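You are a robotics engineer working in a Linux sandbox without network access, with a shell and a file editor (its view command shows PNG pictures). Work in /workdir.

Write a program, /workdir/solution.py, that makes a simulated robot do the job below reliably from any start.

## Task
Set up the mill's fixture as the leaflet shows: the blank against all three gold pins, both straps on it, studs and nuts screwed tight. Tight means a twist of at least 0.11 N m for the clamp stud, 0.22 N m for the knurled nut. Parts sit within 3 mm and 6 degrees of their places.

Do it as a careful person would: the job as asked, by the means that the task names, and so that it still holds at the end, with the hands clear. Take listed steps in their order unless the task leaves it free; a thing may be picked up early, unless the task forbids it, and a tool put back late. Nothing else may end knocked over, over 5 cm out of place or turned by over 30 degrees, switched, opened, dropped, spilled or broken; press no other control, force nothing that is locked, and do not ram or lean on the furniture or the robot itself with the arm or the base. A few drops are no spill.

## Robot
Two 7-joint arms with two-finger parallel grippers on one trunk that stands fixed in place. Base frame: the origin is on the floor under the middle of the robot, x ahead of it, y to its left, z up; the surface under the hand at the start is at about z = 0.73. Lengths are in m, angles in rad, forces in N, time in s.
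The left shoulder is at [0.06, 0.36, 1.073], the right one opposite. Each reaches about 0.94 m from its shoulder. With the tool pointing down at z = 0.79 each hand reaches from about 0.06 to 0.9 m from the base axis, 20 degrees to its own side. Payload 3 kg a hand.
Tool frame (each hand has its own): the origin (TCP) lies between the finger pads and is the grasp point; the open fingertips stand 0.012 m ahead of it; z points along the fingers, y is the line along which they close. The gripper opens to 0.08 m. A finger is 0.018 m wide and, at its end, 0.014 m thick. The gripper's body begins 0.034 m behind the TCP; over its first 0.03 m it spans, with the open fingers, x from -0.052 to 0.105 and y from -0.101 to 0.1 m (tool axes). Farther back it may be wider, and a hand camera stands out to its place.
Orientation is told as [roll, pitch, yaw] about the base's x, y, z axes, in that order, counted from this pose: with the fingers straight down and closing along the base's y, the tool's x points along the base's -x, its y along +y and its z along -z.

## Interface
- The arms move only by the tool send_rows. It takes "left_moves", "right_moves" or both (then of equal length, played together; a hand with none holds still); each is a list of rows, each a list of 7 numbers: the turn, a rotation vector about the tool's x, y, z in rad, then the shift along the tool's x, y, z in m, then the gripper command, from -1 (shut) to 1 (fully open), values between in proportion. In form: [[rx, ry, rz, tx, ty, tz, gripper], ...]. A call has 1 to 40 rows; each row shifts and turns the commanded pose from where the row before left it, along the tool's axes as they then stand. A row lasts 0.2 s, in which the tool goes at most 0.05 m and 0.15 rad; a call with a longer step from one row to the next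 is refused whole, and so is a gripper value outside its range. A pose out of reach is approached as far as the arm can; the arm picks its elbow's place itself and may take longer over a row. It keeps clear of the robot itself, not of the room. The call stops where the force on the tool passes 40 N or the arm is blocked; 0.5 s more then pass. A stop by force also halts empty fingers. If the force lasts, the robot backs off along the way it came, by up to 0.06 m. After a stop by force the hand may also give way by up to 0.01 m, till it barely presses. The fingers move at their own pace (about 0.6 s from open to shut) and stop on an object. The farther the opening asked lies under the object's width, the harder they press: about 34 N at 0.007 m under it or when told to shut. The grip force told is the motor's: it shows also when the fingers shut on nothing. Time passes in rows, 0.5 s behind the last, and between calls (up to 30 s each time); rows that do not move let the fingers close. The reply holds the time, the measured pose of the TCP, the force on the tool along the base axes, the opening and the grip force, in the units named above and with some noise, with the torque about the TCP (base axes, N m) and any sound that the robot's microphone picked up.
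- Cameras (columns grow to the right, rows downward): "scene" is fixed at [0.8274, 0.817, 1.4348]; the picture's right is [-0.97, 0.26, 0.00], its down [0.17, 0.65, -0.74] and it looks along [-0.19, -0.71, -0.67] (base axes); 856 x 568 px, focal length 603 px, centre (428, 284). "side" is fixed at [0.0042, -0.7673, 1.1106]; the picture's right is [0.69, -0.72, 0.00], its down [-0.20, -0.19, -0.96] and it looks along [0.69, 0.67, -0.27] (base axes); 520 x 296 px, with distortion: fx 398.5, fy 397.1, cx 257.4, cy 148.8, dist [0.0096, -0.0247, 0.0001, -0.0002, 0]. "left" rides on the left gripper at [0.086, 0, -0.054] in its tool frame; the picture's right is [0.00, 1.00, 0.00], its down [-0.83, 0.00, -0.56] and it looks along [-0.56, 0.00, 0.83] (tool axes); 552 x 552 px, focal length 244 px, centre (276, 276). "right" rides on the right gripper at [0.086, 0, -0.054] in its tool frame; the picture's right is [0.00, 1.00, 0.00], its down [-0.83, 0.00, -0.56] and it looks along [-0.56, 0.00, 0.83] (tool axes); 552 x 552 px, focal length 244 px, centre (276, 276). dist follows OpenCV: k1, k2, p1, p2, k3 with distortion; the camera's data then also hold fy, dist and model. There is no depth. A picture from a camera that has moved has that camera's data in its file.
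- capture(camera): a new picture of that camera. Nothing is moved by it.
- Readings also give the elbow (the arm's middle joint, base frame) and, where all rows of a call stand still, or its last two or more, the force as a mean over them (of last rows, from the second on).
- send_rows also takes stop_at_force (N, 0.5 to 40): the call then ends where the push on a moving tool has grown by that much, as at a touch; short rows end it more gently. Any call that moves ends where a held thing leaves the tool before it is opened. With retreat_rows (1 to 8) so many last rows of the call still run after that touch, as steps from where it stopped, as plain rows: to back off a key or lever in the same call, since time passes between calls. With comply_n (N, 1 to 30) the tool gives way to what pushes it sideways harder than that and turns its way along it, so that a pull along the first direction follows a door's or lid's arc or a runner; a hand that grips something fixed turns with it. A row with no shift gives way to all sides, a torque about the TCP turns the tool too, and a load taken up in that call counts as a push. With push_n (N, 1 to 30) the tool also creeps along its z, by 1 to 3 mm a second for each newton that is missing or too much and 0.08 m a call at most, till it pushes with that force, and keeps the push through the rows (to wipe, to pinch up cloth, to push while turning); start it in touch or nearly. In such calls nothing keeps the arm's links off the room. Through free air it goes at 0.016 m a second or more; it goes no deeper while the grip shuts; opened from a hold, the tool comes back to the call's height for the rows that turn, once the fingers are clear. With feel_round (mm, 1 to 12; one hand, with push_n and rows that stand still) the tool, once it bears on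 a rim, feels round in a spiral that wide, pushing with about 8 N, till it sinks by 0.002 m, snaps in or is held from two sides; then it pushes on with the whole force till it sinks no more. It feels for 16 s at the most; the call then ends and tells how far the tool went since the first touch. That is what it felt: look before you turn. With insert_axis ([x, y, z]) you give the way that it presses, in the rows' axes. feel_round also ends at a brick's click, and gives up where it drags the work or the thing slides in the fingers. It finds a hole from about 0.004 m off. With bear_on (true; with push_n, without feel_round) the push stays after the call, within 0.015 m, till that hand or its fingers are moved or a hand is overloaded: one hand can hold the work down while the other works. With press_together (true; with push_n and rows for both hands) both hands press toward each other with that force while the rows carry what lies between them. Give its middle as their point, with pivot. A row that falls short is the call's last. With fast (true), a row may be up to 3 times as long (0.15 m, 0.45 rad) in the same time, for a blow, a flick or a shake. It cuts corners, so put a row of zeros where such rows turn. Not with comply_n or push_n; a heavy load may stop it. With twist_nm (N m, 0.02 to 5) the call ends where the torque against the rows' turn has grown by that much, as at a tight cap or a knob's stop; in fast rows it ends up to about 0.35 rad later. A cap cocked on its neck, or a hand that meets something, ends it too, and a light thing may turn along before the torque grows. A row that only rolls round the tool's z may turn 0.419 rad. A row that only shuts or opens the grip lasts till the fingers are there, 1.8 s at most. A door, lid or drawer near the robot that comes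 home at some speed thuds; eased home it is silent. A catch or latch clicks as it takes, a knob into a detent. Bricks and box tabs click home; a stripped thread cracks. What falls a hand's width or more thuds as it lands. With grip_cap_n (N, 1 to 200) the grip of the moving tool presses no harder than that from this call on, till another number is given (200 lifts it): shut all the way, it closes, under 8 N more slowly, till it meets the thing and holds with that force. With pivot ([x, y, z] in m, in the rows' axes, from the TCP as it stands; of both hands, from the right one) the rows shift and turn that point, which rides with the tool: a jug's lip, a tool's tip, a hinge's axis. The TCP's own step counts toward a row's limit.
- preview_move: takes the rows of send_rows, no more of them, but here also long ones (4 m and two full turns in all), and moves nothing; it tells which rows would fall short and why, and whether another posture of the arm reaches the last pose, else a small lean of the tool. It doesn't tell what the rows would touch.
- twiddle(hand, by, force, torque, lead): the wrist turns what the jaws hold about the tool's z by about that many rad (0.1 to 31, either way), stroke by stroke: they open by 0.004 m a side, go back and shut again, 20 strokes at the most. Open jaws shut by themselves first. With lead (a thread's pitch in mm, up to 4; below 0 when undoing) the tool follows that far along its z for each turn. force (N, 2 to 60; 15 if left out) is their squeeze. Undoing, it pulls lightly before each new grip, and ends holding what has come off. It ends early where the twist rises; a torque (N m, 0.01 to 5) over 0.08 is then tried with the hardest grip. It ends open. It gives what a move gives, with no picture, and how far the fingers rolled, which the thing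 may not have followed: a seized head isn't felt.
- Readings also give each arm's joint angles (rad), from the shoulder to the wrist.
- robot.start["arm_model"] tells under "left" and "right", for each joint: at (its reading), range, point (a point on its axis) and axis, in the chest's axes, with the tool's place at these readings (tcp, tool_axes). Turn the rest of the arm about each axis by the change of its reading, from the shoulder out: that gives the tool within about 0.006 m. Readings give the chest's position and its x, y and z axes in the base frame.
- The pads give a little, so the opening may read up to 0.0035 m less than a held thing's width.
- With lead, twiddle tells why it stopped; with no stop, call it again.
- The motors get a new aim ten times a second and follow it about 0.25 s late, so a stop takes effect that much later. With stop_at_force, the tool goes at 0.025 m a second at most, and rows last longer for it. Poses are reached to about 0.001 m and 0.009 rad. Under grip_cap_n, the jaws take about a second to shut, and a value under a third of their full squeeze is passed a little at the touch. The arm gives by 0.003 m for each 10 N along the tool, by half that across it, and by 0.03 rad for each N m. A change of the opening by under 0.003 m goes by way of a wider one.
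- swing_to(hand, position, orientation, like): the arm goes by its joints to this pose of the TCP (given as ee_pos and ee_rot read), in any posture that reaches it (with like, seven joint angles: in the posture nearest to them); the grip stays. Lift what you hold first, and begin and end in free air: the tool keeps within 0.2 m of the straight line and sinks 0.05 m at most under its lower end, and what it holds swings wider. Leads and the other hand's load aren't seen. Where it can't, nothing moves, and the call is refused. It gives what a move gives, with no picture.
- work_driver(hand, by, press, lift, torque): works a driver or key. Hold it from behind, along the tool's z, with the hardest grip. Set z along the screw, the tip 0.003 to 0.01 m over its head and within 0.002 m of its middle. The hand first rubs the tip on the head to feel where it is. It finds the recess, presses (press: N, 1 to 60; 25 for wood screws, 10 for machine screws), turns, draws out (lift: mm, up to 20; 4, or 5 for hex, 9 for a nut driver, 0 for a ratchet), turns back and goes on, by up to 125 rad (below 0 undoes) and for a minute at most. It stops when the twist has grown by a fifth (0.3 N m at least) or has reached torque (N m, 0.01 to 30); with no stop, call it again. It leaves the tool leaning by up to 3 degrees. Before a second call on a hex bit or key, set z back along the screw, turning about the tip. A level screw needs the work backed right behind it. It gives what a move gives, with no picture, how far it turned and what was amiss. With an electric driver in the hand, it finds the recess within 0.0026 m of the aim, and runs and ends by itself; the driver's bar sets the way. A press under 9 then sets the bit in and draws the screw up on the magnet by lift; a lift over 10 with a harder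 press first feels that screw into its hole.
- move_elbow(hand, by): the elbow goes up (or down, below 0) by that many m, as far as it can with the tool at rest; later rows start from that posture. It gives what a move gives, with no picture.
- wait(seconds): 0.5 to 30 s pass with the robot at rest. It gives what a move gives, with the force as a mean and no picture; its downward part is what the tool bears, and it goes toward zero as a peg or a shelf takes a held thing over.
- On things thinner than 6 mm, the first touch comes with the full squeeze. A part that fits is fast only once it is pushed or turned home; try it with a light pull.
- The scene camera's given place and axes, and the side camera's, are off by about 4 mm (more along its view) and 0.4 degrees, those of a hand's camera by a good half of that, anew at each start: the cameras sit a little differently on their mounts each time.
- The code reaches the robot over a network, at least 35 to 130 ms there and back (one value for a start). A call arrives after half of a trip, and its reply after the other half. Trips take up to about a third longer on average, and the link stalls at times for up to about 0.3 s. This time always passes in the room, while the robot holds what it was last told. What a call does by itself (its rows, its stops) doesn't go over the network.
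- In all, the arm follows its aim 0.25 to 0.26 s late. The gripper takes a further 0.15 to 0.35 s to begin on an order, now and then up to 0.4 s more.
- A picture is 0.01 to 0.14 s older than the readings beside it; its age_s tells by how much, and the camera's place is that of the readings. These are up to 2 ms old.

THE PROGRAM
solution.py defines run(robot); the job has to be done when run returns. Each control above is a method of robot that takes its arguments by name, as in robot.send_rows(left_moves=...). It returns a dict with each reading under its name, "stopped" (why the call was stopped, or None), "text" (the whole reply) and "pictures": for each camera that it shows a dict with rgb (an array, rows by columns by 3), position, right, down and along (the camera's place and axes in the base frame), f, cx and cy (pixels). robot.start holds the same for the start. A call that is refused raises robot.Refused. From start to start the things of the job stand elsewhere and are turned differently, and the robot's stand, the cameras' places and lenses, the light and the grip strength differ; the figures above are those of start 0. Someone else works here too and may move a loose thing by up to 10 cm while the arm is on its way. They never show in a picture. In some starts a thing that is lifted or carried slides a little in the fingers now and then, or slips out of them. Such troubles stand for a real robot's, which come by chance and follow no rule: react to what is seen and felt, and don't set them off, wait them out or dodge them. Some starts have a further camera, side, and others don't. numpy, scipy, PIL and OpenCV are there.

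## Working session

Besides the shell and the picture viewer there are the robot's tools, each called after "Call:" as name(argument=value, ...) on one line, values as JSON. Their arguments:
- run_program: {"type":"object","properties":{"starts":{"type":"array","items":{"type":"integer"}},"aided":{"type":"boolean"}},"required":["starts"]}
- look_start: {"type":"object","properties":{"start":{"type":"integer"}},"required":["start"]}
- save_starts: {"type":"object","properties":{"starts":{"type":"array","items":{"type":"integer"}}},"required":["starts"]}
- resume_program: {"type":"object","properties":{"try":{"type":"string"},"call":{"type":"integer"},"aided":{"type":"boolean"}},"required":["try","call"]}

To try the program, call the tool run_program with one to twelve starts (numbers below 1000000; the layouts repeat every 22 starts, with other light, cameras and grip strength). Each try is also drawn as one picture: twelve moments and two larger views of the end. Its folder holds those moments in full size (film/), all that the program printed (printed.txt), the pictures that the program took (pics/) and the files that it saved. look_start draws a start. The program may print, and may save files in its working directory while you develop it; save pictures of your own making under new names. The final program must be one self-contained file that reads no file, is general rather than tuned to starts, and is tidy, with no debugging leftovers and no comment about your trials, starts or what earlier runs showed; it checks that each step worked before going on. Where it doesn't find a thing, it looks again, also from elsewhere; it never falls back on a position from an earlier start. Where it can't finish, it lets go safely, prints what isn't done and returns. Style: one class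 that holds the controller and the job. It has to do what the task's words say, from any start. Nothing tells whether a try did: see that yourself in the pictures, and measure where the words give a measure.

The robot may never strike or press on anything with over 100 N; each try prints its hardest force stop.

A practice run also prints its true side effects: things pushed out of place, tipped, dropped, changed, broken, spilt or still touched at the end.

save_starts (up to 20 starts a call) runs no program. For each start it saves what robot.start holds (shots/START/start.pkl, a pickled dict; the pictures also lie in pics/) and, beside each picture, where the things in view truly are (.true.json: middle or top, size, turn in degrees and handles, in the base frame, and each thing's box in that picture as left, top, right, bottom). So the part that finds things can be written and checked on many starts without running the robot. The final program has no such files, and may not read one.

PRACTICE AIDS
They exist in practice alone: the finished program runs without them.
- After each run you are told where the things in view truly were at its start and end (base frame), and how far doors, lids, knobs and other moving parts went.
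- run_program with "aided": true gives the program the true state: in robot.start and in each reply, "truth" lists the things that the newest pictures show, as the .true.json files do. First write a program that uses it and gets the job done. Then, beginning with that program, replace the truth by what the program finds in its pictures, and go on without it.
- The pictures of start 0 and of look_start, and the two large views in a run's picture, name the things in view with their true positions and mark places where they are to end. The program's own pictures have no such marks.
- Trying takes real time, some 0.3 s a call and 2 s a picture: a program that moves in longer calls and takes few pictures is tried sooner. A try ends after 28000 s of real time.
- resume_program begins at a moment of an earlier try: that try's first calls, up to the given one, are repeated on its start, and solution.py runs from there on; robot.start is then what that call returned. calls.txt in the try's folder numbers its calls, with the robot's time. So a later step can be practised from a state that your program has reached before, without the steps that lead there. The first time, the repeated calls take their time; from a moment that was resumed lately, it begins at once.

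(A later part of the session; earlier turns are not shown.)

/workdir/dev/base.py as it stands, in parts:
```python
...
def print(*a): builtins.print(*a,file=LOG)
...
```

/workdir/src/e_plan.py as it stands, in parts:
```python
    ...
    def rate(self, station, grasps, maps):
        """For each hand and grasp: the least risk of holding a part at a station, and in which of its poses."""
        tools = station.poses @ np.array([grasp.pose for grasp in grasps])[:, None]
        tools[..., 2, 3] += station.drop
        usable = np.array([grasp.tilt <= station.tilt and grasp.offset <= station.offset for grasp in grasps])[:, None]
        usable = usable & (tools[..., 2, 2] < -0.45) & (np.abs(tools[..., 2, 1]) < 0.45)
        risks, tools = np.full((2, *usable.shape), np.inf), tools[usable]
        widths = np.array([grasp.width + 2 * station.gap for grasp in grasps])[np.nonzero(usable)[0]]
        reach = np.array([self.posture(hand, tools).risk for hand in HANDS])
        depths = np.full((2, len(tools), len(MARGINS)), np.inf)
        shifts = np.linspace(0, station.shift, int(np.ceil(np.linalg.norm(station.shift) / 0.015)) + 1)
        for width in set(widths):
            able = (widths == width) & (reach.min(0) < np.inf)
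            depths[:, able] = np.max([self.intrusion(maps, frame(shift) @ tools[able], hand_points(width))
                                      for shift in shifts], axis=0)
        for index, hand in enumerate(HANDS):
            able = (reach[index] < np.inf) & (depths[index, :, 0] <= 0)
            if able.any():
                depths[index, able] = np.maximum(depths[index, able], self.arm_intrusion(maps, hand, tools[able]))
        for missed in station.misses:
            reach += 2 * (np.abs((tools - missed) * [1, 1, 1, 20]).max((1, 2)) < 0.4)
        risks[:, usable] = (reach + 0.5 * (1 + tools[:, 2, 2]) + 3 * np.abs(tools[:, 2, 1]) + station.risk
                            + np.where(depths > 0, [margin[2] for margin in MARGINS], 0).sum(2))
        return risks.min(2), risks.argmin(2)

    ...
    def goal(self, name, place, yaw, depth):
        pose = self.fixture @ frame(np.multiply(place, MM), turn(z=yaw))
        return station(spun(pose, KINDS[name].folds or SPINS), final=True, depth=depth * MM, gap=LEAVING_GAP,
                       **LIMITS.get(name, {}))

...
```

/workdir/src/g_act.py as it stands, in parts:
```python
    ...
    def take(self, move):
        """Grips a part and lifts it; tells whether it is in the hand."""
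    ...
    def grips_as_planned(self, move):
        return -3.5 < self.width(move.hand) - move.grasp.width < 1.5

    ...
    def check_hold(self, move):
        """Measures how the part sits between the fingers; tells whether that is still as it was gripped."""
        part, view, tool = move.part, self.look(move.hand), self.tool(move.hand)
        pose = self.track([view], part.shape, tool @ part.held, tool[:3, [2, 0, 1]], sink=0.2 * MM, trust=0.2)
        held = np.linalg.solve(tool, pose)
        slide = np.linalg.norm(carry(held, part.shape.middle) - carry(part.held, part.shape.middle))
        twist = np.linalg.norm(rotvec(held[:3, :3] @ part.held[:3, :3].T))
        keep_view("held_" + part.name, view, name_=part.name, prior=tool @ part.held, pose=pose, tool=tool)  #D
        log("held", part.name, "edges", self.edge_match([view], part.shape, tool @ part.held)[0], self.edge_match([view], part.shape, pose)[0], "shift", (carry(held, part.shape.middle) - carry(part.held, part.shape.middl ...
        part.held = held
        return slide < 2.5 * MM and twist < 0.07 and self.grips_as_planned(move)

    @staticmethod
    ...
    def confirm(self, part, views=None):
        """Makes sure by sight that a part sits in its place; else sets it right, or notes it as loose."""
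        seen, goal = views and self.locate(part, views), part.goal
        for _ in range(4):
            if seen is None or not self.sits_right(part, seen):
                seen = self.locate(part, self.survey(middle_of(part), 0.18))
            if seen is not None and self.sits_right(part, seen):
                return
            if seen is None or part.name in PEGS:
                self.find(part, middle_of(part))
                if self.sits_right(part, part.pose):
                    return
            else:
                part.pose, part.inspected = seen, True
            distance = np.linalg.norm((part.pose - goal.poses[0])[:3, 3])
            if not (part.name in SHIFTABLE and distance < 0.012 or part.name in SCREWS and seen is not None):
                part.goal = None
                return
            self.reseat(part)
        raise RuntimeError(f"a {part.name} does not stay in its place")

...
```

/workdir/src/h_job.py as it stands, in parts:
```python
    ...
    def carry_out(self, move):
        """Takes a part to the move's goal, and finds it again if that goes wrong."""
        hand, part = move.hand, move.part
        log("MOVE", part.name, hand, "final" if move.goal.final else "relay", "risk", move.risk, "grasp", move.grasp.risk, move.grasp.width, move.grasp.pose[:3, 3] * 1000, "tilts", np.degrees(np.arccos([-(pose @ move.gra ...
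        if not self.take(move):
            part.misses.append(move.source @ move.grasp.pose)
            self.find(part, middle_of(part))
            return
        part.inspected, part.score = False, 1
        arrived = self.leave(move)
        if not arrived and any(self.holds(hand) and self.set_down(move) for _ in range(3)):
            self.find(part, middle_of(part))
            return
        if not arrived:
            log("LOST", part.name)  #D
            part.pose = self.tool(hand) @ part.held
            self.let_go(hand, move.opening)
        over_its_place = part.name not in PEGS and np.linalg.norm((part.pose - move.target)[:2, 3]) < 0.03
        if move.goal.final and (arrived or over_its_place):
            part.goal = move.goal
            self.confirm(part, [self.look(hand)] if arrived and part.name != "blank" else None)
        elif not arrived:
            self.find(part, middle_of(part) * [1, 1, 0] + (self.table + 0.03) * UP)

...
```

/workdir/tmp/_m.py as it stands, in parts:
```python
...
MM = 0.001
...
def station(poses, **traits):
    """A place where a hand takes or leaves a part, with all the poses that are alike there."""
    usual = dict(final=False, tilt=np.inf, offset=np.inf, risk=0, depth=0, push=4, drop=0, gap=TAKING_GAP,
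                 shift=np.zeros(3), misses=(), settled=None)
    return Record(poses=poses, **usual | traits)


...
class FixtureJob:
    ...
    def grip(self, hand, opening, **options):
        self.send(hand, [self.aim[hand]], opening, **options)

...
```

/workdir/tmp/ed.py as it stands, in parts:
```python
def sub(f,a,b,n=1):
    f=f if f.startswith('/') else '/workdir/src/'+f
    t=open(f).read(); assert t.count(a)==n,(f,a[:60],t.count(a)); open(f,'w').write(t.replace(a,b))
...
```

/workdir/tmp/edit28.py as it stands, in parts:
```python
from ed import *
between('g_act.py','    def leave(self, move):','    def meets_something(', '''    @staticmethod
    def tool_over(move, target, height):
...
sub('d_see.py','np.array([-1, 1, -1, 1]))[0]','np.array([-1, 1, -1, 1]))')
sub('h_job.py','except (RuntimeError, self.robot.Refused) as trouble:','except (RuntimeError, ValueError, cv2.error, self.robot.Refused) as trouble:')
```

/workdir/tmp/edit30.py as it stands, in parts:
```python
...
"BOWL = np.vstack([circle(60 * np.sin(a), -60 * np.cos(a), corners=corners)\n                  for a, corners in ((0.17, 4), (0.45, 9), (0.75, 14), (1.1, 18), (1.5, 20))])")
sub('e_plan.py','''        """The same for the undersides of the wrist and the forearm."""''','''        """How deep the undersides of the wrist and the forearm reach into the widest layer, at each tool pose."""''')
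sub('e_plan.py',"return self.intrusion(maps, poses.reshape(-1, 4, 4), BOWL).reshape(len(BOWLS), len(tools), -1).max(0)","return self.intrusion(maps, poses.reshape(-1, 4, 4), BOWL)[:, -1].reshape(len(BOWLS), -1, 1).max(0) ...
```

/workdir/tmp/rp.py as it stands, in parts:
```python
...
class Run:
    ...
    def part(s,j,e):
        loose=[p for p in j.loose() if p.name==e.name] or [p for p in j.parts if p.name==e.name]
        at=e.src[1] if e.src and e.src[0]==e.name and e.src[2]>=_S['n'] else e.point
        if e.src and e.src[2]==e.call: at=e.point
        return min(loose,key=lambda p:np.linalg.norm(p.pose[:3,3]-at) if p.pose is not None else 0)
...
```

```bash
cd /workdir/tmp; cut -c1-330 t11_after.txt
```

```text
0 27s pin>RELAY:l 7.3/1.3 w16 t15/15; pin>RELAY:r 3.7/1.4 w16 t30/60; pin:l 0.2/0.0 w16 t0/0; block>DRAG:r 7.0 w10 t10 [ -0. -80.]; block:r 1.1/0.6 w42 t20/20; strap:r 1.8/1.1 w30 t30/30; washer:r 1.7/0.3 w26 t0/0; nut>RELAY:r 1.6/0.0 w34 t0/0;
1 3s blank:r 1.9/1.0 w50 t30/30; nut>RELAY:r 2.7/0.8 w34 t11/20;
2 6s ball>RELAY:l 6.5/1.3 w18 t2/0; ball:r 3.3/1.6 w18 t30/60 drop; nut>RELAY:r 1.6/0.0 w34 t0/0;
3 10s button>RELAY:l 7.7/1.3 w18 t8/0; button:l 3.9/1.6 w18 t52/38 drop; block>RELAY:r 4.3/1.2 w42 t45/45; block:r 0.2/0.2 w42 t0/0; washer:r 1.7/0.3 w26 t0/0;
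4 7s ball>RELAY:l 6.5/1.4 w18 t15/15; ball:r 3.3/1.6 w18 t30/60 drop; blank>RELAY:l 1.7/0.4 w50 t0/0; blank:l 0.1/0.1 w50 t0/0;
5 5s washer:r 1.7/0.3 w26 t0/0; nut>RELAY:r 2.6/0.7 w34 t27/30; nut>RELAY:r 2.1/0.5 w34 t6/20;
6 14s block>RELAY:r 7.9/1.4 w42 t15/15; block>RELAY:r 4.2/1.7 w42 t30/60; block:r 0.2/0.2 w42 t0/0; ball:l 2.8/1.2 w18 t38/38 drop; blank>RELAY:l 2.6/0.8 w50 t0/0 sh15; blank:l 0.1/0.1 w50 t0/0; nut>RELAY:r 1.6/0.0 w34 t0/0;
7 43s button>DRAG:l 4.7 w10 t0 [18.  8.]; button>RELAY:l 6.8/1.4 w18 t15/15; button:r 3.5/1.6 w18 t52/38 drop; block>RELAY:r 7.1/1.4 w42 t15/15; block>RELAY:l 3.8/1.7 w42 t52/38; block:l 0.2/0.2 w42 t0/0; strap:r 1.7/1.0 w30 t20/20; nut>RELAY:r 1.6/0.0 w34 t0/0;
8 11s block>RELAY:r 9.8/1.8 w42 t15/15; block>RELAY:r 4.2/1.7 w42 t30/60; block:r 0.2/0.2 w42 t0/0; nut>RELAY:r 1.5/0.0 w34 t0/0;
9 5s blank:l 2.0/0.4 w50 t10/10;
10 3s nut>RELAY:r 1.5/0.0 w34 t0/0;
11 8s washer:r 1.8/0.3 w26 t0/0;
12 10s post>RELAY:l 4.7/1.3 w20 t15/15; post:r 1.7/1.2 w20 t38/52; nut>RELAY:r 2.1/0.5 w34 t20/20;
13 9s block>RELAY:r 7.8/1.3 w42 t15/15; block>RELAY:r 4.3/1.7 w42 t30/60; block:r 0.2/0.2 w42 t0/0; nut>RELAY:r 1.6/0.0 w34 t0/0;
/workdir/tmp/t11.py:10: RuntimeWarning: invalid value encountered in arccos
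  def tilt(T): return np.degrees(np.arccos(-T[2,2]))
14 8s blank>RELAY:l 2.1/0.7 w50 t0/0; blank:l 0.1/0.1 w50 t0/0; washer:r 1.7/0.3 w26 tnan/0; nut>RELAY:r 1.6/0.0 w34 t0/0;
15 12s post>RELAY:l 5.1/1.5 w20 t15/15 sh6; post:l 1.8/1.2 w20 t38/52; washer:r 1.7/0.3 w26 t0/0; nut>RELAY:r 1.5/0.0 w34 t0/0;
16 7s post:l 2.3/1.3 w20 t30/60;
17 5s button:l 3.3/1.9 w18 t45/45 drop; nut>RELAY:r 1.5/0.0 w34 t0/0;
18 6s
19 10s post:l 1.9/1.3 w20 t30/60; blank>RELAY:l 2.9/1.1 w50 t0/0; blank:l 0.2/0.0 w50 t0/0;
20 11s button>RELAY:l 5.6/1.4 w18 t38/38; button:l 0.5/0.1 w18 t0/0; washer:r 1.7/0.3 w26 t0/0; nut>RELAY:r 1.5/0.0 w34 t0/0;
21 21s block>DRAG:l 7.5 w16 t10 [ -0. -45.]; block:r 0.5/0.2 w42 t0/0; nut>RELAY:r 1.6/0.0 w34 t0/0;
```

```bash
cd /workdir/tmp; export OMP_NUM_THREADS=1 OPENBLAS_NUM_THREADS=1; cat > edit31.py <<'EOF'
from ed import *
sub('e_plan.py','''        for missed in station.misses:
            reach += 2 * (np.abs((tools - missed) * [1, 1, 1, 20]).max((1, 2)) < 0.4)
''','''        misses = sum(np.abs((tools - missed) * [1, 1, 1, 20]).max((1, 2)) < 0.4 for missed in station.misses)
        reach += np.where(misses < 3, 2 * misses, np.inf)
''')
sub('h_job.py','''        if not self.take(move):
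''','''        if not self.take(move):
            print(f"A {part.name} could not be taken; looking again.")
''')
sub('h_job.py','''for _ in range(3)):
''','''for _ in range(3)):
            print(f"A {part.name} was set down for a new grip.")
''')
sub('h_job.py','''            log("LOST", part.name)  #D
''','''            log("LOST", part.name)  #D
            print(f"A {part.name} was lost from the fingers.")
''')
sub('g_act.py','''        return slide < 2.5 * MM and twist < 0.07 and self.grips_as_planned(move)
''','''        firm = slide < 2.5 * MM and twist < 0.07 and self.grips_as_planned(move)
        if not firm:
            print(f"A {part.name} has shifted in the fingers.")
        return firm
''')
sub('g_act.py','''            distance = np.linalg.norm((part.pose - goal.poses[0])[:3, 3])
''','''            print(f"A {part.name} is not in its place; setting it right.")
            distance = np.linalg.norm((part.pose - goal.poses[0])[:3, 3])
''')
EOF
python edit31.py; python t11.py 0 18 | cut -c1-300; cd ..; python tmp/build.py; ls dev/stress.txt
```

```text
0 35s pin>RELAY:l 7.3/1.3 w16 t15/15; pin>RELAY:r 3.7/1.4 w16 t30/60; pin:l 0.2/0.0 w16 t0/0; block>DRAG:r 7.0 w10 t10 [ -0. -80.]; block:r 1.1/0.6 w42 t20/20; strap:r 1.8/1.1 w30 t30/30; washer:r 1.7/0.3 w26 t0/0; nut>RELAY:r 1.6/0.0 w34 t0/0;
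18 6s
1879 linesls: cannot access 'dev/stress.txt': No such file or directory
```

Call:
run_program(starts=[154,176,198,220,139,161,136,137,138,140,141,153])

```text
start 154: the program ran to its end; ended at 1547 s after 697 calls; force stops 0; side effects: none; picture: runs/029_start154/film.png
truly, at the start (base frame, m): rest button middle [0.514, 0.111, 0.743], turned 119.0 degrees; locating pin middle [0.56, 0.38, 0.738], turned -91.0 degrees; rest button middle [0.641, 0.494, 0.743], turned 75.0 degrees; locating pin middle [0.68, 0.354, 0.76], turned -90.0 degrees; rest button middle [0.78, 0.306, 0.743], turned -44.0 degrees; locating pin middle [0.623, 0.168, 0.752], turned -102.0 degrees; datum ball middle [0.825, 0.376, 0.755], turned -145.0 degrees; setting block middle [0.866, -0.13, 0.746], turned -122.0 degrees; flat blank middle [0.587, -0.132, 0.744], turned -172.0 degrees; heel post middle [0.789, 0.474, 0.757], turned -24.0 degrees; toe strap middle [0.568, -0.321, 0.737], turned -178.0 degrees; thick washer middle [0.78, -0.193, 0.752], turned -90.0 degrees; heel post middle [0.605, -0.05, 0.757], turned 176.0 degrees; toe strap middle [0.614, -0.469, 0.737], turned -129.0 degrees; thick washer middle [0.784, -0.262, 0.744], turned -90.0 degrees; clamp stud middle [0.732, 0.402, 0.782], turned -90.0 degrees
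truly, at the end (base frame, m): rest button middle [0.701, 0.078, 0.791], turned 91.0 degrees; locating pin middle [0.749, 0.06, 0.8], turned 114.0 degrees; rest button middle [0.715, -0.018, 0.791], turned 64.0 degrees; locating pin middle [0.731, 0.099, 0.8], turned -81.0 degrees; locating pin middle [0.749, 0.0, 0.8], turned 111.0 degrees; datum ball middle [0.663, 0.105, 0.803], turned -138.0 degrees; setting block middle [0.663, -0.042, 0.796], turned -90.0 degrees; flat blank middle [0.716, 0.031, 0.818], turned 90.0 degrees; heel post middle [0.715, 0.157, 0.805], turned -69.0 degrees; toe strap middle [0.716, -0.064, 0.839], turned -90.0 degrees; thick washer middle [0.715, 0.123, 0.848], turned -94.0 degrees; heel post middle [0.715, -0.097, 0.805], turned -128.0 degrees; toe strap middle [0.716, 0.124, 0.839], turned 90.0 degrees; thick washer middle [0.715, -0.063, 0.848], turned -85.0 degrees; clamp stud middle [0.715, 0.123, 0.822], turned 30.0 degrees; knurled nut middle [0.715, -0.063, 0.861], turned 98.0 degrees
A button could not be taken; looking again.
The fixture is set up.

start 176: the program ran to its end; ended at 1336 s after 623 calls; force stops 0; side effects: none; picture: runs/029_start176/film.png
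truly, at the start (base frame, m): rest button middle [0.514, 0.111, 0.743], turned 119.0 degrees; locating pin middle [0.56, 0.381, 0.738], turned -90.0 degrees; rest button middle [0.641, 0.494, 0.743], turned 75.0 degrees; locating pin middle [0.68, 0.354, 0.76], turned -90.0 degrees; rest button middle [0.78, 0.306, 0.743], turned -44.0 degrees; locating pin middle [0.623, 0.168, 0.752], turned -102.0 degrees; datum ball middle [0.825, 0.377, 0.755], turned -145.0 degrees; setting block middle [0.866, -0.13, 0.746], turned -122.0 degrees; flat blank middle [0.587, -0.131, 0.744], turned -172.0 degrees; heel post middle [0.789, 0.474, 0.757], turned -24.0 degrees; toe strap middle [0.568, -0.32, 0.737], turned -178.0 degrees; thick washer middle [0.78, -0.193, 0.752], turned -90.0 degrees; heel post middle [0.605, -0.049, 0.757], turned 176.0 degrees; toe strap middle [0.614, -0.469, 0.737], turned -129.0 degrees; thick washer middle [0.784, -0.262, 0.744], turned -90.0 degrees; clamp stud middle [0.732, 0.402, 0.782], turned -90.0 degrees
truly, at the end (base frame, m): rest button middle [0.701, 0.079, 0.791], turned -100.0 degrees; locating pin middle [0.749, 0.06, 0.8], turned 111.0 degrees; rest button middle [0.715, -0.018, 0.791], turned 64.0 degrees; locating pin middle [0.731, 0.1, 0.801], turned -79.0 degrees; rest button middle [0.729, 0.078, 0.791], turned -108.0 degrees; locating pin middle [0.749, 0.0, 0.8], turned -64.0 degrees; datum ball middle [0.663, 0.105, 0.803], turned -137.0 degrees; setting block middle [0.663, -0.042, 0.796], turned 90.0 degrees; flat blank middle [0.716, 0.032, 0.818], turned 90.0 degrees; heel post middle [0.715, 0.157, 0.805], turned -67.0 degrees; toe strap middle [0.715, -0.065, 0.839], turned -90.0 degrees; thick washer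 middle [0.715, 0.123, 0.848], turned -96.0 degrees; heel post middle [0.715, -0.097, 0.805], turned -128.0 degrees; toe strap middle [0.716, 0.124, 0.839], turned 90.0 degrees; thick washer middle [0.715, -0.063, 0.848], turned -87.0 degrees; clamp stud middle [0.715, 0.123, 0.822], turned 29.0 degrees
A block was lost from the fingers.
The fixture is set up.

start 198: the program ran to its end; ended at 1201 s after 499 calls; force stops 0; side effects: none; picture: runs/029_start198/film.png
truly, at the start (base frame, m): rest button middle [0.514, 0.111, 0.743], turned 119.0 degrees; locating pin middle [0.56, 0.381, 0.738], turned -90.0 degrees; rest button middle [0.641, 0.494, 0.743], turned 75.0 degrees; locating pin middle [0.68, 0.354, 0.76], turned -90.0 degrees; rest button middle [0.78, 0.306, 0.743], turned -44.0 degrees; locating pin middle [0.623, 0.168, 0.752], turned -102.0 degrees; datum ball middle [0.825, 0.377, 0.755], turned -145.0 degrees; setting block middle [0.866, -0.13, 0.746], turned -122.0 degrees; flat blank middle [0.587, -0.131, 0.744], turned -172.0 degrees; heel post middle [0.789, 0.474, 0.757], turned -24.0 degrees; toe strap middle [0.568, -0.32, 0.737], turned -178.0 degrees; thick washer middle [0.78, -0.193, 0.752], turned -90.0 degrees; heel post middle [0.605, -0.049, 0.757], turned 176.0 degrees; toe strap middle [0.614, -0.469, 0.737], turned -129.0 degrees; thick washer middle [0.784, -0.262, 0.744], turned -90.0 degrees; clamp stud middle [0.732, 0.402, 0.782], turned -90.0 degrees
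truly, at the end (base frame, m): rest button middle [0.701, 0.078, 0.791], turned 52.0 degrees; locating pin middle [0.748, 0.061, 0.8], turned -56.0 degrees; rest button middle [0.715, -0.018, 0.791], turned -38.0 degrees; locating pin middle [0.731, 0.099, 0.8], turned -79.0 degrees; rest button middle [0.729, 0.078, 0.791], turned -107.0 degrees; locating pin middle [0.748, 0.001, 0.8], turned 112.0 degrees; datum ball middle [0.825, 0.377, 0.755], turned -145.0 degrees; setting block middle [0.92, -0.121, 0.741], turned -99.0 degrees; flat blank middle [0.587, -0.131, 0.744], turned -172.0 degrees; heel post middle [0.715, 0.157, 0.805], turned -69.0 degrees; toe strap middle [0.568, -0.32, 0.737], turned -178.0 degrees; thick washer middle [0.78, -0.193, 0.752], turned -90.0 degrees; heel post middle [0.715, -0.097, 0.805], turned -133.0 degrees; toe strap middle [0.614, -0.469, 0.737], turned -129.0 degrees; thick washer middle [0.784, -0.262, 0.744], turned -90.0 degrees; clamp stud middle [0.715, -0.063, 0.822], turned 15.0 degrees
A button could not be taken; looking again.
A pin is not in its place; setting it right.
A pin could not be taken; looking again.
Not finished: no grip takes a block to its place. Still loose: blank, strap, strap, block, nut, nut, ball, washer, washer.

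start 220: the program ran to its end; ended at 1603 s after 712 calls; force stops 0; side effects: none; picture: runs/029_start220/film.png
truly, at the start (base frame, m): rest button middle [0.514, 0.111, 0.743], turned 119.0 degrees; locating pin middle [0.56, 0.38, 0.738], turned -91.0 degrees; rest button middle [0.641, 0.494, 0.743], turned 75.0 degrees; locating pin middle [0.68, 0.354, 0.76], turned -90.0 degrees; rest button middle [0.78, 0.306, 0.743], turned -44.0 degrees; locating pin middle [0.623, 0.168, 0.752], turned -102.0 degrees; datum ball middle [0.825, 0.376, 0.755], turned -145.0 degrees; setting block middle [0.866, -0.13, 0.746], turned -122.0 degrees; flat blank middle [0.587, -0.132, 0.744], turned -172.0 degrees; heel post middle [0.789, 0.474, 0.757], turned -24.0 degrees; toe strap middle [0.568, -0.321, 0.737], turned -178.0 degrees; thick washer middle [0.78, -0.193, 0.752], turned -90.0 degrees; heel post middle [0.605, -0.05, 0.757], turned 176.0 degrees; toe strap middle [0.614, -0.469, 0.737], turned -129.0 degrees; thick washer middle [0.784, -0.262, 0.744], turned -90.0 degrees; clamp stud middle [0.732, 0.402, 0.782], turned -90.0 degrees
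truly, at the end (base frame, m): rest button middle [0.701, 0.078, 0.791], turned 48.0 degrees; locating pin middle [0.749, 0.06, 0.8], turned -55.0 degrees; rest button middle [0.715, -0.018, 0.791], turned 49.0 degrees; locating pin middle [0.731, 0.099, 0.8], turned -87.0 degrees; rest button middle [0.729, 0.078, 0.791], turned -111.0 degrees; locating pin middle [0.749, 0.0, 0.8], turned 109.0 degrees; datum ball middle [0.663, 0.105, 0.803], turned -144.0 degrees; setting block middle [0.663, -0.042, 0.796], turned -90.0 degrees; flat blank middle [0.716, 0.031, 0.818], turned 90.0 degrees; heel post middle [0.715, 0.157, 0.805], turned -62.0 degrees; toe strap middle [0.716, 0.123, 0.839], turned 90.0 degrees; thick washer middle [0.715, 0.123, 0.848], turned -90.0 degrees; heel post middle [0.715, -0.097, 0.805], turned -137.0 degrees; toe strap middle [0.715, -0.064, 0.839], turned -90.0 degrees; thick washer middle [0.715, -0.063, 0.848], turned -98.0 degrees; clamp stud middle [0.715, -0.063, 0.822], turned 21.0 degrees
A pin was lost from the fingers.
A post has shifted in the fingers.
A post was set down for a new grip.
The fixture is set up.

start 139: the program ran to its end; ended at 1741 s after 773 calls; force stops 0; side effects: none; picture: runs/029_start139/film.png
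truly, at the start (base frame, m): rest button middle [0.651, 0.295, 0.739], turned 1.0 degrees; locating pin middle [0.616, 0.548, 0.752], turned -153.0 degrees; rest button middle [0.778, 0.348, 0.743], turned 24.0 degrees; locating pin middle [0.63, 0.454, 0.76], turned -90.0 degrees; rest button middle [0.501, 0.542, 0.743], turned -169.0 degrees; locating pin middle [0.63, 0.406, 0.76], turned -90.0 degrees; datum ball middle [0.471, 0.237, 0.755], turned -137.0 degrees; setting block middle [0.795, -0.2, 0.741], turned -134.0 degrees; flat blank middle [0.543, -0.047, 0.744], turned 169.0 degrees; heel post middle [0.53, 0.439, 0.757], turned -179.0 degrees; toe strap middle [0.631, -0.301, 0.737], turned -162.0 degrees; thick washer middle [0.73, -0.093, 0.752], turned -90.0 degrees; heel post middle [0.559, 0.215, 0.757], turned -17.0 degrees; toe strap middle [0.509, -0.342, 0.737], turned -48.0 degrees; thick washer middle [0.73, -0.139, 0.752], turned -90.0 degrees; clamp stud middle [0.682, 0.502, 0.782], turned -90.0 degrees
truly, at the end (base frame, m): rest button middle [0.651, 0.178, 0.791], turned 27.0 degrees; locating pin middle [0.681, 0.199, 0.8], turned 146.0 degrees; rest button middle [0.665, 0.082, 0.791], turned 170.0 degrees; locating pin middle [0.699, 0.16, 0.8], turned -77.0 degrees; rest button middle [0.679, 0.178, 0.791], turned 167.0 degrees; locating pin middle [0.699, 0.1, 0.8], turned -156.0 degrees; datum ball middle [0.613, 0.205, 0.803], turned -156.0 degrees; setting block middle [0.613, 0.058, 0.796], turned 90.0 degrees; flat blank middle [0.666, 0.132, 0.818], turned 90.0 degrees; heel post middle [0.665, 0.003, 0.805], turned 87.0 degrees; toe strap middle [0.666, 0.225, 0.839], turned 90.0 degrees; thick washer middle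 [0.665, 0.223, 0.848], turned 75.0 degrees; heel post middle [0.665, 0.257, 0.805], turned 55.0 degrees; toe strap middle [0.666, 0.036, 0.839], turned -90.0 degrees; thick washer middle [0.665, 0.037, 0.848], turned -87.0 degrees; clamp stud middle [0.665, 0.037, 0.822], turned 12.0 degrees
A pin was lost from the fingers.
A strap could not be taken; looking again.
A nut was lost from the fingers.
A nut was lost from the fingers.
The fixture is set up.

start 161: the program ran to its end; ended at 1581 s after 711 calls; force stops 0; side effects: none; picture: runs/029_start161/film.png
truly, at the start (base frame, m): rest button middle [0.651, 0.295, 0.739], turned 1.0 degrees; locating pin middle [0.616, 0.548, 0.752], turned -153.0 degrees; rest button middle [0.778, 0.348, 0.743], turned 24.0 degrees; locating pin middle [0.63, 0.454, 0.76], turned -90.0 degrees; rest button middle [0.501, 0.542, 0.743], turned -169.0 degrees; locating pin middle [0.63, 0.406, 0.76], turned -90.0 degrees; datum ball middle [0.471, 0.237, 0.755], turned -137.0 degrees; setting block middle [0.795, -0.2, 0.741], turned -134.0 degrees; flat blank middle [0.543, -0.047, 0.744], turned 169.0 degrees; heel post middle [0.53, 0.439, 0.757], turned -179.0 degrees; toe strap middle [0.631, -0.301, 0.737], turned -162.0 degrees; thick washer middle [0.73, -0.093, 0.752], turned -90.0 degrees; heel post middle [0.559, 0.215, 0.757], turned -17.0 degrees; toe strap middle [0.509, -0.342, 0.737], turned -48.0 degrees; thick washer middle [0.73, -0.139, 0.752], turned -90.0 degrees; clamp stud middle [0.682, 0.502, 0.782], turned -90.0 degrees
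truly, at the end (base frame, m): rest button middle [0.651, 0.178, 0.791], turned 46.0 degrees; locating pin middle [0.699, 0.1, 0.8], turned 117.0 degrees; rest button middle [0.665, 0.082, 0.791], turned 171.0 degrees; locating pin middle [0.681, 0.2, 0.8], turned -101.0 degrees; rest button middle [0.679, 0.178, 0.791], turned 171.0 degrees; locating pin middle [0.699, 0.16, 0.8], turned -75.0 degrees; datum ball middle [0.613, 0.205, 0.803], turned 124.0 degrees; setting block middle [0.613, 0.058, 0.796], turned 90.0 degrees; flat blank middle [0.666, 0.132, 0.818], turned 90.0 degrees; heel post middle [0.665, 0.003, 0.805], turned 98.0 degrees; toe strap middle [0.665, 0.224, 0.839], turned 90.0 degrees; thick washer middle [0.665, 0.223, 0.848], turned 69.0 degrees; heel post middle [0.665, 0.257, 0.805], turned 55.0 degrees; toe strap middle [0.665, 0.035, 0.839], turned -90.0 degrees; thick washer middle [0.665, 0.037, 0.848], turned -87.0 degrees; clamp stud middle [0.665, 0.223, 0.822], turned 41.0 degrees
A ball was lost from the fingers.
A strap could not be taken; looking again.
The fixture is set up.

start 136: the program ran to its end; ended at 1373 s after 629 calls; force stops 0; side effects: none; picture: runs/029_start136/film.png
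truly, at the start (base frame, m): rest button middle [0.532, 0.15, 0.743], turned -163.0 degrees; locating pin middle [0.572, 0.404, 0.752], turned 32.0 degrees; rest button middle [0.709, 0.165, 0.743], turned -144.0 degrees; locating pin middle [0.63, 0.304, 0.76], turned -90.0 degrees; rest button middle [0.511, 0.057, 0.743], turned 20.0 degrees; locating pin middle [0.63, 0.256, 0.76], turned -90.0 degrees; datum ball middle [0.756, 0.359, 0.739], turned -90.0 degrees; setting block middle [0.747, -0.558, 0.746], turned 76.0 degrees; flat blank middle [0.58, -0.204, 0.744], turned 1.0 degrees; heel post middle [0.555, 0.025, 0.757], turned 168.0 degrees; toe strap middle [0.592, -0.316, 0.737], turned -11.0 degrees; thick washer middle [0.73, -0.243, 0.752], turned -90.0 degrees; heel post middle [0.632, 0.162, 0.757], turned -55.0 degrees; toe strap middle [0.566, -0.412, 0.737], turned -4.0 degrees; thick washer middle [0.73, -0.288, 0.752], turned -92.0 degrees; clamp stud middle [0.682, 0.352, 0.782], turned -90.0 degrees
truly, at the end (base frame, m): rest button middle [0.651, 0.028, 0.791], turned 44.0 degrees; locating pin middle [0.699, -0.05, 0.8], turned -7.0 degrees; rest button middle [0.679, 0.028, 0.791], turned -128.0 degrees; locating pin middle [0.699, 0.01, 0.8], turned -60.0 degrees; rest button middle [0.665, -0.068, 0.791], turned -62.0 degrees; locating pin middle [0.681, 0.049, 0.8], turned -88.0 degrees; datum ball middle [0.613, 0.055, 0.803], turned 145.0 degrees; setting block middle [0.613, -0.092, 0.796], turned -90.0 degrees; flat blank middle [0.666, -0.019, 0.818], turned 90.0 degrees; heel post middle [0.665, 0.107, 0.805], turned -127.0 degrees; toe strap middle [0.664, -0.111, 0.839], turned -90.0 degrees; thick washer middle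 [0.665, 0.073, 0.848], turned -85.0 degrees; heel post middle [0.665, -0.147, 0.805], turned -64.0 degrees; toe strap middle [0.666, 0.072, 0.839], turned 90.0 degrees; thick washer middle [0.665, -0.113, 0.848], turned -65.0 degrees; clamp stud middle [0.665, -0.113, 0.822], turned 16.0 degrees
A ball could not be taken; looking again.
The fixture is set up.

start 137: the program ran to its end; ended at 1505 s after 669 calls; force stops 0; side effects: none; picture: runs/029_start137/film.png
truly, at the start (base frame, m): rest button middle [0.715, 0.282, 0.743], turned 55.0 degrees; locating pin middle [0.58, 0.402, 0.76], turned -90.0 degrees; rest button middle [0.442, 0.181, 0.743], turned 116.0 degrees; locating pin middle [0.58, 0.354, 0.76], turned -90.0 degrees; rest button middle [0.426, -0.011, 0.743], turned 71.0 degrees; locating pin middle [0.516, 0.159, 0.752], turned 87.0 degrees; datum ball middle [0.732, 0.086, 0.755], turned 1.0 degrees; setting block middle [0.733, -0.183, 0.747], turned -174.0 degrees; flat blank middle [0.519, -0.179, 0.744], turned -138.0 degrees; heel post middle [0.497, 0.202, 0.757], turned 153.0 degrees; toe strap middle [0.464, -0.295, 0.737], turned -157.0 degrees; thick washer middle [0.68, -0.193, 0.752], turned -90.0 degrees; heel post middle [0.425, 0.091, 0.757], turned 69.0 degrees; toe strap middle [0.499, -0.469, 0.737], turned 101.0 degrees; thick washer middle [0.679, -0.261, 0.744], turned -92.0 degrees; clamp stud middle [0.632, 0.402, 0.782], turned -90.0 degrees
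truly, at the end (base frame, m): locating pin middle [0.649, 0.06, 0.8], turned -79.0 degrees; rest button middle [0.615, -0.018, 0.791], turned 57.0 degrees; locating pin middle [0.649, 0.0, 0.8], turned -169.0 degrees; rest button middle [0.601, 0.078, 0.791], turned -154.0 degrees; locating pin middle [0.631, 0.1, 0.801], turned 11.0 degrees; datum ball middle [0.563, 0.105, 0.803], turned 63.0 degrees; setting block middle [0.563, -0.042, 0.796], turned -90.0 degrees; flat blank middle [0.617, 0.032, 0.818], turned -90.0 degrees; heel post middle [0.615, -0.097, 0.805], turned 127.0 degrees; toe strap middle [0.615, 0.122, 0.839], turned 90.0 degrees; thick washer middle [0.615, 0.123, 0.848], turned -75.0 degrees; heel post middle [0.615, 0.157, 0.805], turned 45.0 degrees; toe strap middle [0.616, -0.063, 0.839], turned -90.0 degrees; thick washer middle [0.615, -0.063, 0.848], turned -66.0 degrees; clamp stud middle [0.615, -0.063, 0.822], turned 9.0 degrees; knurled nut middle [0.615, 0.123, 0.861], turned -54.0 degrees
A button could not be taken; looking again.
A nut has shifted in the fingers.
A nut was set down for a new grip.
The fixture is set up.

start 138: the program ran to its end; ended at 1453 s after 655 calls; force stops 0; side effects: none; picture: runs/029_start138/film.png
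truly, at the start (base frame, m): rest button middle [0.818, 0.443, 0.743], turned -88.0 degrees; locating pin middle [0.536, 0.448, 0.752], turned -112.0 degrees; rest button middle [0.517, 0.284, 0.743], turned -61.0 degrees; locating pin middle [0.68, 0.354, 0.76], turned -90.0 degrees; rest button middle [0.588, 0.299, 0.743], turned -171.0 degrees; locating pin middle [0.68, 0.306, 0.76], turned -90.0 degrees; datum ball middle [0.698, 0.193, 0.755], turned 115.0 degrees; setting block middle [0.845, -0.178, 0.741], turned -119.0 degrees; flat blank middle [0.588, -0.073, 0.744], turned 141.0 degrees; heel post middle [0.773, 0.417, 0.757], turned -95.0 degrees; toe strap middle [0.553, -0.199, 0.737], turned -84.0 degrees; thick washer middle [0.78, -0.193, 0.752], turned -90.0 degrees; heel post middle [0.838, 0.201, 0.757], turned -139.0 degrees; toe strap middle [0.717, -0.456, 0.737], turned -17.0 degrees; thick washer middle [0.78, -0.239, 0.752], turned -90.0 degrees; clamp stud middle [0.732, 0.402, 0.782], turned -90.0 degrees
truly, at the end (base frame, m): rest button middle [0.701, 0.078, 0.791], turned 130.0 degrees; locating pin middle [0.749, 0.0, 0.8], turned 135.0 degrees; rest button middle [0.715, -0.017, 0.791], turned 55.0 degrees; locating pin middle [0.749, 0.06, 0.8], turned -62.0 degrees; rest button middle [0.729, 0.078, 0.791], turned 111.0 degrees; locating pin middle [0.731, 0.099, 0.8], turned -122.0 degrees; datum ball middle [0.663, 0.105, 0.803], turned -78.0 degrees; setting block middle [0.663, -0.041, 0.796], turned -90.0 degrees; flat blank middle [0.716, 0.031, 0.818], turned 90.0 degrees; heel post middle [0.715, -0.097, 0.805], turned -152.0 degrees; toe strap middle [0.715, 0.123, 0.839], turned 90.0 degrees; heel post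 middle [0.715, 0.157, 0.805], turned 84.0 degrees; toe strap middle [0.716, -0.064, 0.839], turned -90.0 degrees; thick washer middle [0.715, -0.063, 0.848], turned -84.0 degrees; clamp stud middle [0.715, -0.063, 0.822], turned 27.0 degrees; knurled nut middle [0.715, -0.063, 0.861], turned 63.0 degrees
A block has shifted in the fingers.
A block was set down for a new grip.
A nut has shifted in the fingers.
The fixture is set up.

start 140: the program ran to its end; ended at 1516 s after 702 calls; force stops 0; side effects: none; picture: runs/029_start140/film.png
truly, at the start (base frame, m): rest button middle [0.582, 0.427, 0.743], turned 135.0 degrees; locating pin middle [0.58, 0.482, 0.752], turned 164.0 degrees; rest button middle [0.572, 0.221, 0.743], turned 74.0 degrees; locating pin middle [0.68, 0.404, 0.76], turned -90.0 degrees; rest button middle [0.575, 0.038, 0.743], turned -126.0 degrees; locating pin middle [0.68, 0.356, 0.76], turned -90.0 degrees; datum ball middle [0.837, 0.419, 0.755], turned -42.0 degrees; setting block middle [0.849, -0.289, 0.741], turned 30.0 degrees; flat blank middle [0.61, -0.077, 0.744], turned 67.0 degrees; heel post middle [0.584, 0.153, 0.757], turned 78.0 degrees; toe strap middle [0.568, -0.225, 0.737], turned 154.0 degrees; thick washer middle [0.78, -0.143, 0.752], turned -90.0 degrees; heel post middle [0.514, 0.135, 0.757], turned -53.0 degrees; toe strap middle [0.633, -0.33, 0.737], turned 1.0 degrees; thick washer middle [0.78, -0.189, 0.752], turned -90.0 degrees; clamp stud middle [0.732, 0.452, 0.782], turned -90.0 degrees
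truly, at the end (base frame, m): rest button middle [0.701, 0.128, 0.791], turned 12.0 degrees; locating pin middle [0.749, 0.05, 0.8], turned 56.0 degrees; rest button middle [0.729, 0.128, 0.791], turned 117.0 degrees; locating pin middle [0.731, 0.15, 0.8], turned -101.0 degrees; rest button middle [0.715, 0.032, 0.791], turned -63.0 degrees; locating pin middle [0.749, 0.11, 0.8], turned -56.0 degrees; datum ball middle [0.663, 0.155, 0.803], turned -41.0 degrees; setting block middle [0.663, 0.008, 0.796], turned 90.0 degrees; flat blank middle [0.716, 0.082, 0.818], turned 90.0 degrees; heel post middle [0.715, -0.047, 0.805], turned 49.0 degrees; toe strap middle [0.714, 0.173, 0.839], turned 90.0 degrees; thick washer middle [0.715, 0.173, 0.848], turned -105.0 degrees; heel post middle [0.715, 0.207, 0.805], turned 90.0 degrees; toe strap middle [0.715, -0.011, 0.839], turned -90.0 degrees; thick washer middle [0.715, -0.012, 0.848], turned -64.0 degrees; clamp stud middle [0.715, 0.173, 0.822], turned 32.0 degrees
A button could not be taken; looking again.
A button was lost from the fingers.
A button could not be taken; looking again.
The fixture is set up.

start 141: the program ran to its end; ended at 1081 s after 526 calls; force stops 0; side effects: none; picture: runs/029_start141/film.png
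truly, at the start (base frame, m): rest button middle [0.463, 0.316, 0.743], turned 40.0 degrees; locating pin middle [0.617, 0.47, 0.752], turned 140.0 degrees; rest button middle [0.447, 0.148, 0.743], turned 80.0 degrees; locating pin middle [0.58, 0.304, 0.76], turned -90.0 degrees; rest button middle [0.488, 0.368, 0.743], turned 109.0 degrees; locating pin middle [0.58, 0.256, 0.76], turned -90.0 degrees; datum ball middle [0.72, 0.042, 0.755], turned -162.0 degrees; setting block middle [0.743, -0.258, 0.746], turned 130.0 degrees; flat blank middle [0.53, -0.212, 0.744], turned 2.0 degrees; heel post middle [0.446, 0.401, 0.757], turned -16.0 degrees; toe strap middle [0.59, -0.312, 0.737], turned -23.0 degrees; thick washer middle [0.68, -0.243, 0.752], turned -90.0 degrees; heel post middle [0.844, 0.332, 0.757], turned 8.0 degrees; toe strap middle [0.501, -0.465, 0.737], turned -129.0 degrees; thick washer middle [0.68, -0.289, 0.752], turned -90.0 degrees; clamp stud middle [0.632, 0.352, 0.782], turned -90.0 degrees
truly, at the end (base frame, m): rest button middle [0.629, 0.028, 0.791], turned 20.0 degrees; locating pin middle [0.631, 0.049, 0.8], turned 116.0 degrees; rest button middle [0.615, -0.068, 0.791], turned 41.0 degrees; locating pin middle [0.649, -0.05, 0.8], turned -167.0 degrees; rest button middle [0.601, 0.028, 0.791], turned 15.0 degrees; locating pin middle [0.649, 0.01, 0.8], turned -56.0 degrees; datum ball middle [0.563, 0.055, 0.803], turned -115.0 degrees; setting block middle [0.563, -0.092, 0.796], turned -90.0 degrees; flat blank middle [0.616, -0.019, 0.818], turned 90.0 degrees; heel post middle [0.615, -0.147, 0.805], turned -116.0 degrees; toe strap middle [0.616, 0.074, 0.839], turned 90.0 degrees; thick washer middle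 [0.615, -0.112, 0.848], turned -94.0 degrees; heel post middle [0.615, 0.107, 0.805], turned -66.0 degrees; toe strap middle [0.614, -0.113, 0.839], turned -90.0 degrees; thick washer middle [0.615, 0.073, 0.848], turned -47.0 degrees; clamp stud middle [0.615, 0.073, 0.822], turned 42.0 degrees
The fixture is set up.

start 153: the program ran to its end; ended at 1397 s after 654 calls; force stops 0; side effects: none; picture: runs/029_start153/film.png
truly, at the start (base frame, m): rest button middle [0.58, 0.283, 0.743], turned -137.0 degrees; locating pin middle [0.49, 0.369, 0.752], turned -3.0 degrees; rest button middle [0.763, 0.544, 0.743], turned -11.0 degrees; locating pin middle [0.63, 0.454, 0.76], turned -90.0 degrees; rest button middle [0.645, 0.594, 0.743], turned -130.0 degrees; locating pin middle [0.681, 0.294, 0.752], turned 88.0 degrees; datum ball middle [0.568, 0.58, 0.755], turned 10.0 degrees; setting block middle [0.767, 0.018, 0.746], turned -117.0 degrees; flat blank middle [0.536, -0.017, 0.744], turned 51.0 degrees; heel post middle [0.507, 0.121, 0.757], turned 46.0 degrees; toe strap middle [0.578, -0.152, 0.737], turned -12.0 degrees; thick washer middle [0.73, -0.093, 0.752], turned -90.0 degrees; heel post middle [0.536, 0.335, 0.757], turned -13.0 degrees; toe strap middle [0.554, -0.239, 0.737], turned -150.0 degrees; thick washer middle [0.734, -0.155, 0.749], turned -92.0 degrees; clamp stud middle [0.682, 0.502, 0.782], turned -90.0 degrees
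truly, at the end (base frame, m): rest button middle [0.679, 0.178, 0.791], turned -163.0 degrees; locating pin middle [0.699, 0.16, 0.8], turned -19.0 degrees; rest button middle [0.651, 0.178, 0.791], turned -124.0 degrees; locating pin middle [0.681, 0.199, 0.8], turned -124.0 degrees; rest button middle [0.665, 0.083, 0.791], turned -10.0 degrees; locating pin middle [0.699, 0.1, 0.8], turned 79.0 degrees; datum ball middle [0.613, 0.206, 0.803], turned -7.0 degrees; setting block middle [0.613, 0.058, 0.796], turned -90.0 degrees; flat blank middle [0.666, 0.131, 0.818], turned 90.0 degrees; heel post middle [0.665, 0.258, 0.805], turned 147.0 degrees; toe strap middle [0.666, 0.036, 0.839], turned -90.0 degrees; thick washer middle [0.665, 0.223, 0.848], turned 62.0 degrees; heel post middle [0.665, 0.003, 0.805], turned -84.0 degrees; toe strap middle [0.665, 0.223, 0.839], turned 90.0 degrees; thick washer middle [0.665, 0.037, 0.848], turned -103.0 degrees; clamp stud middle [0.665, 0.037, 0.822], turned 19.0 degrees
A pin could not be taken; looking again.
A strap was lost from the fingers.
A strap has shifted in the fingers.
A strap was set down for a new grip.
The fixture is set up.
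```

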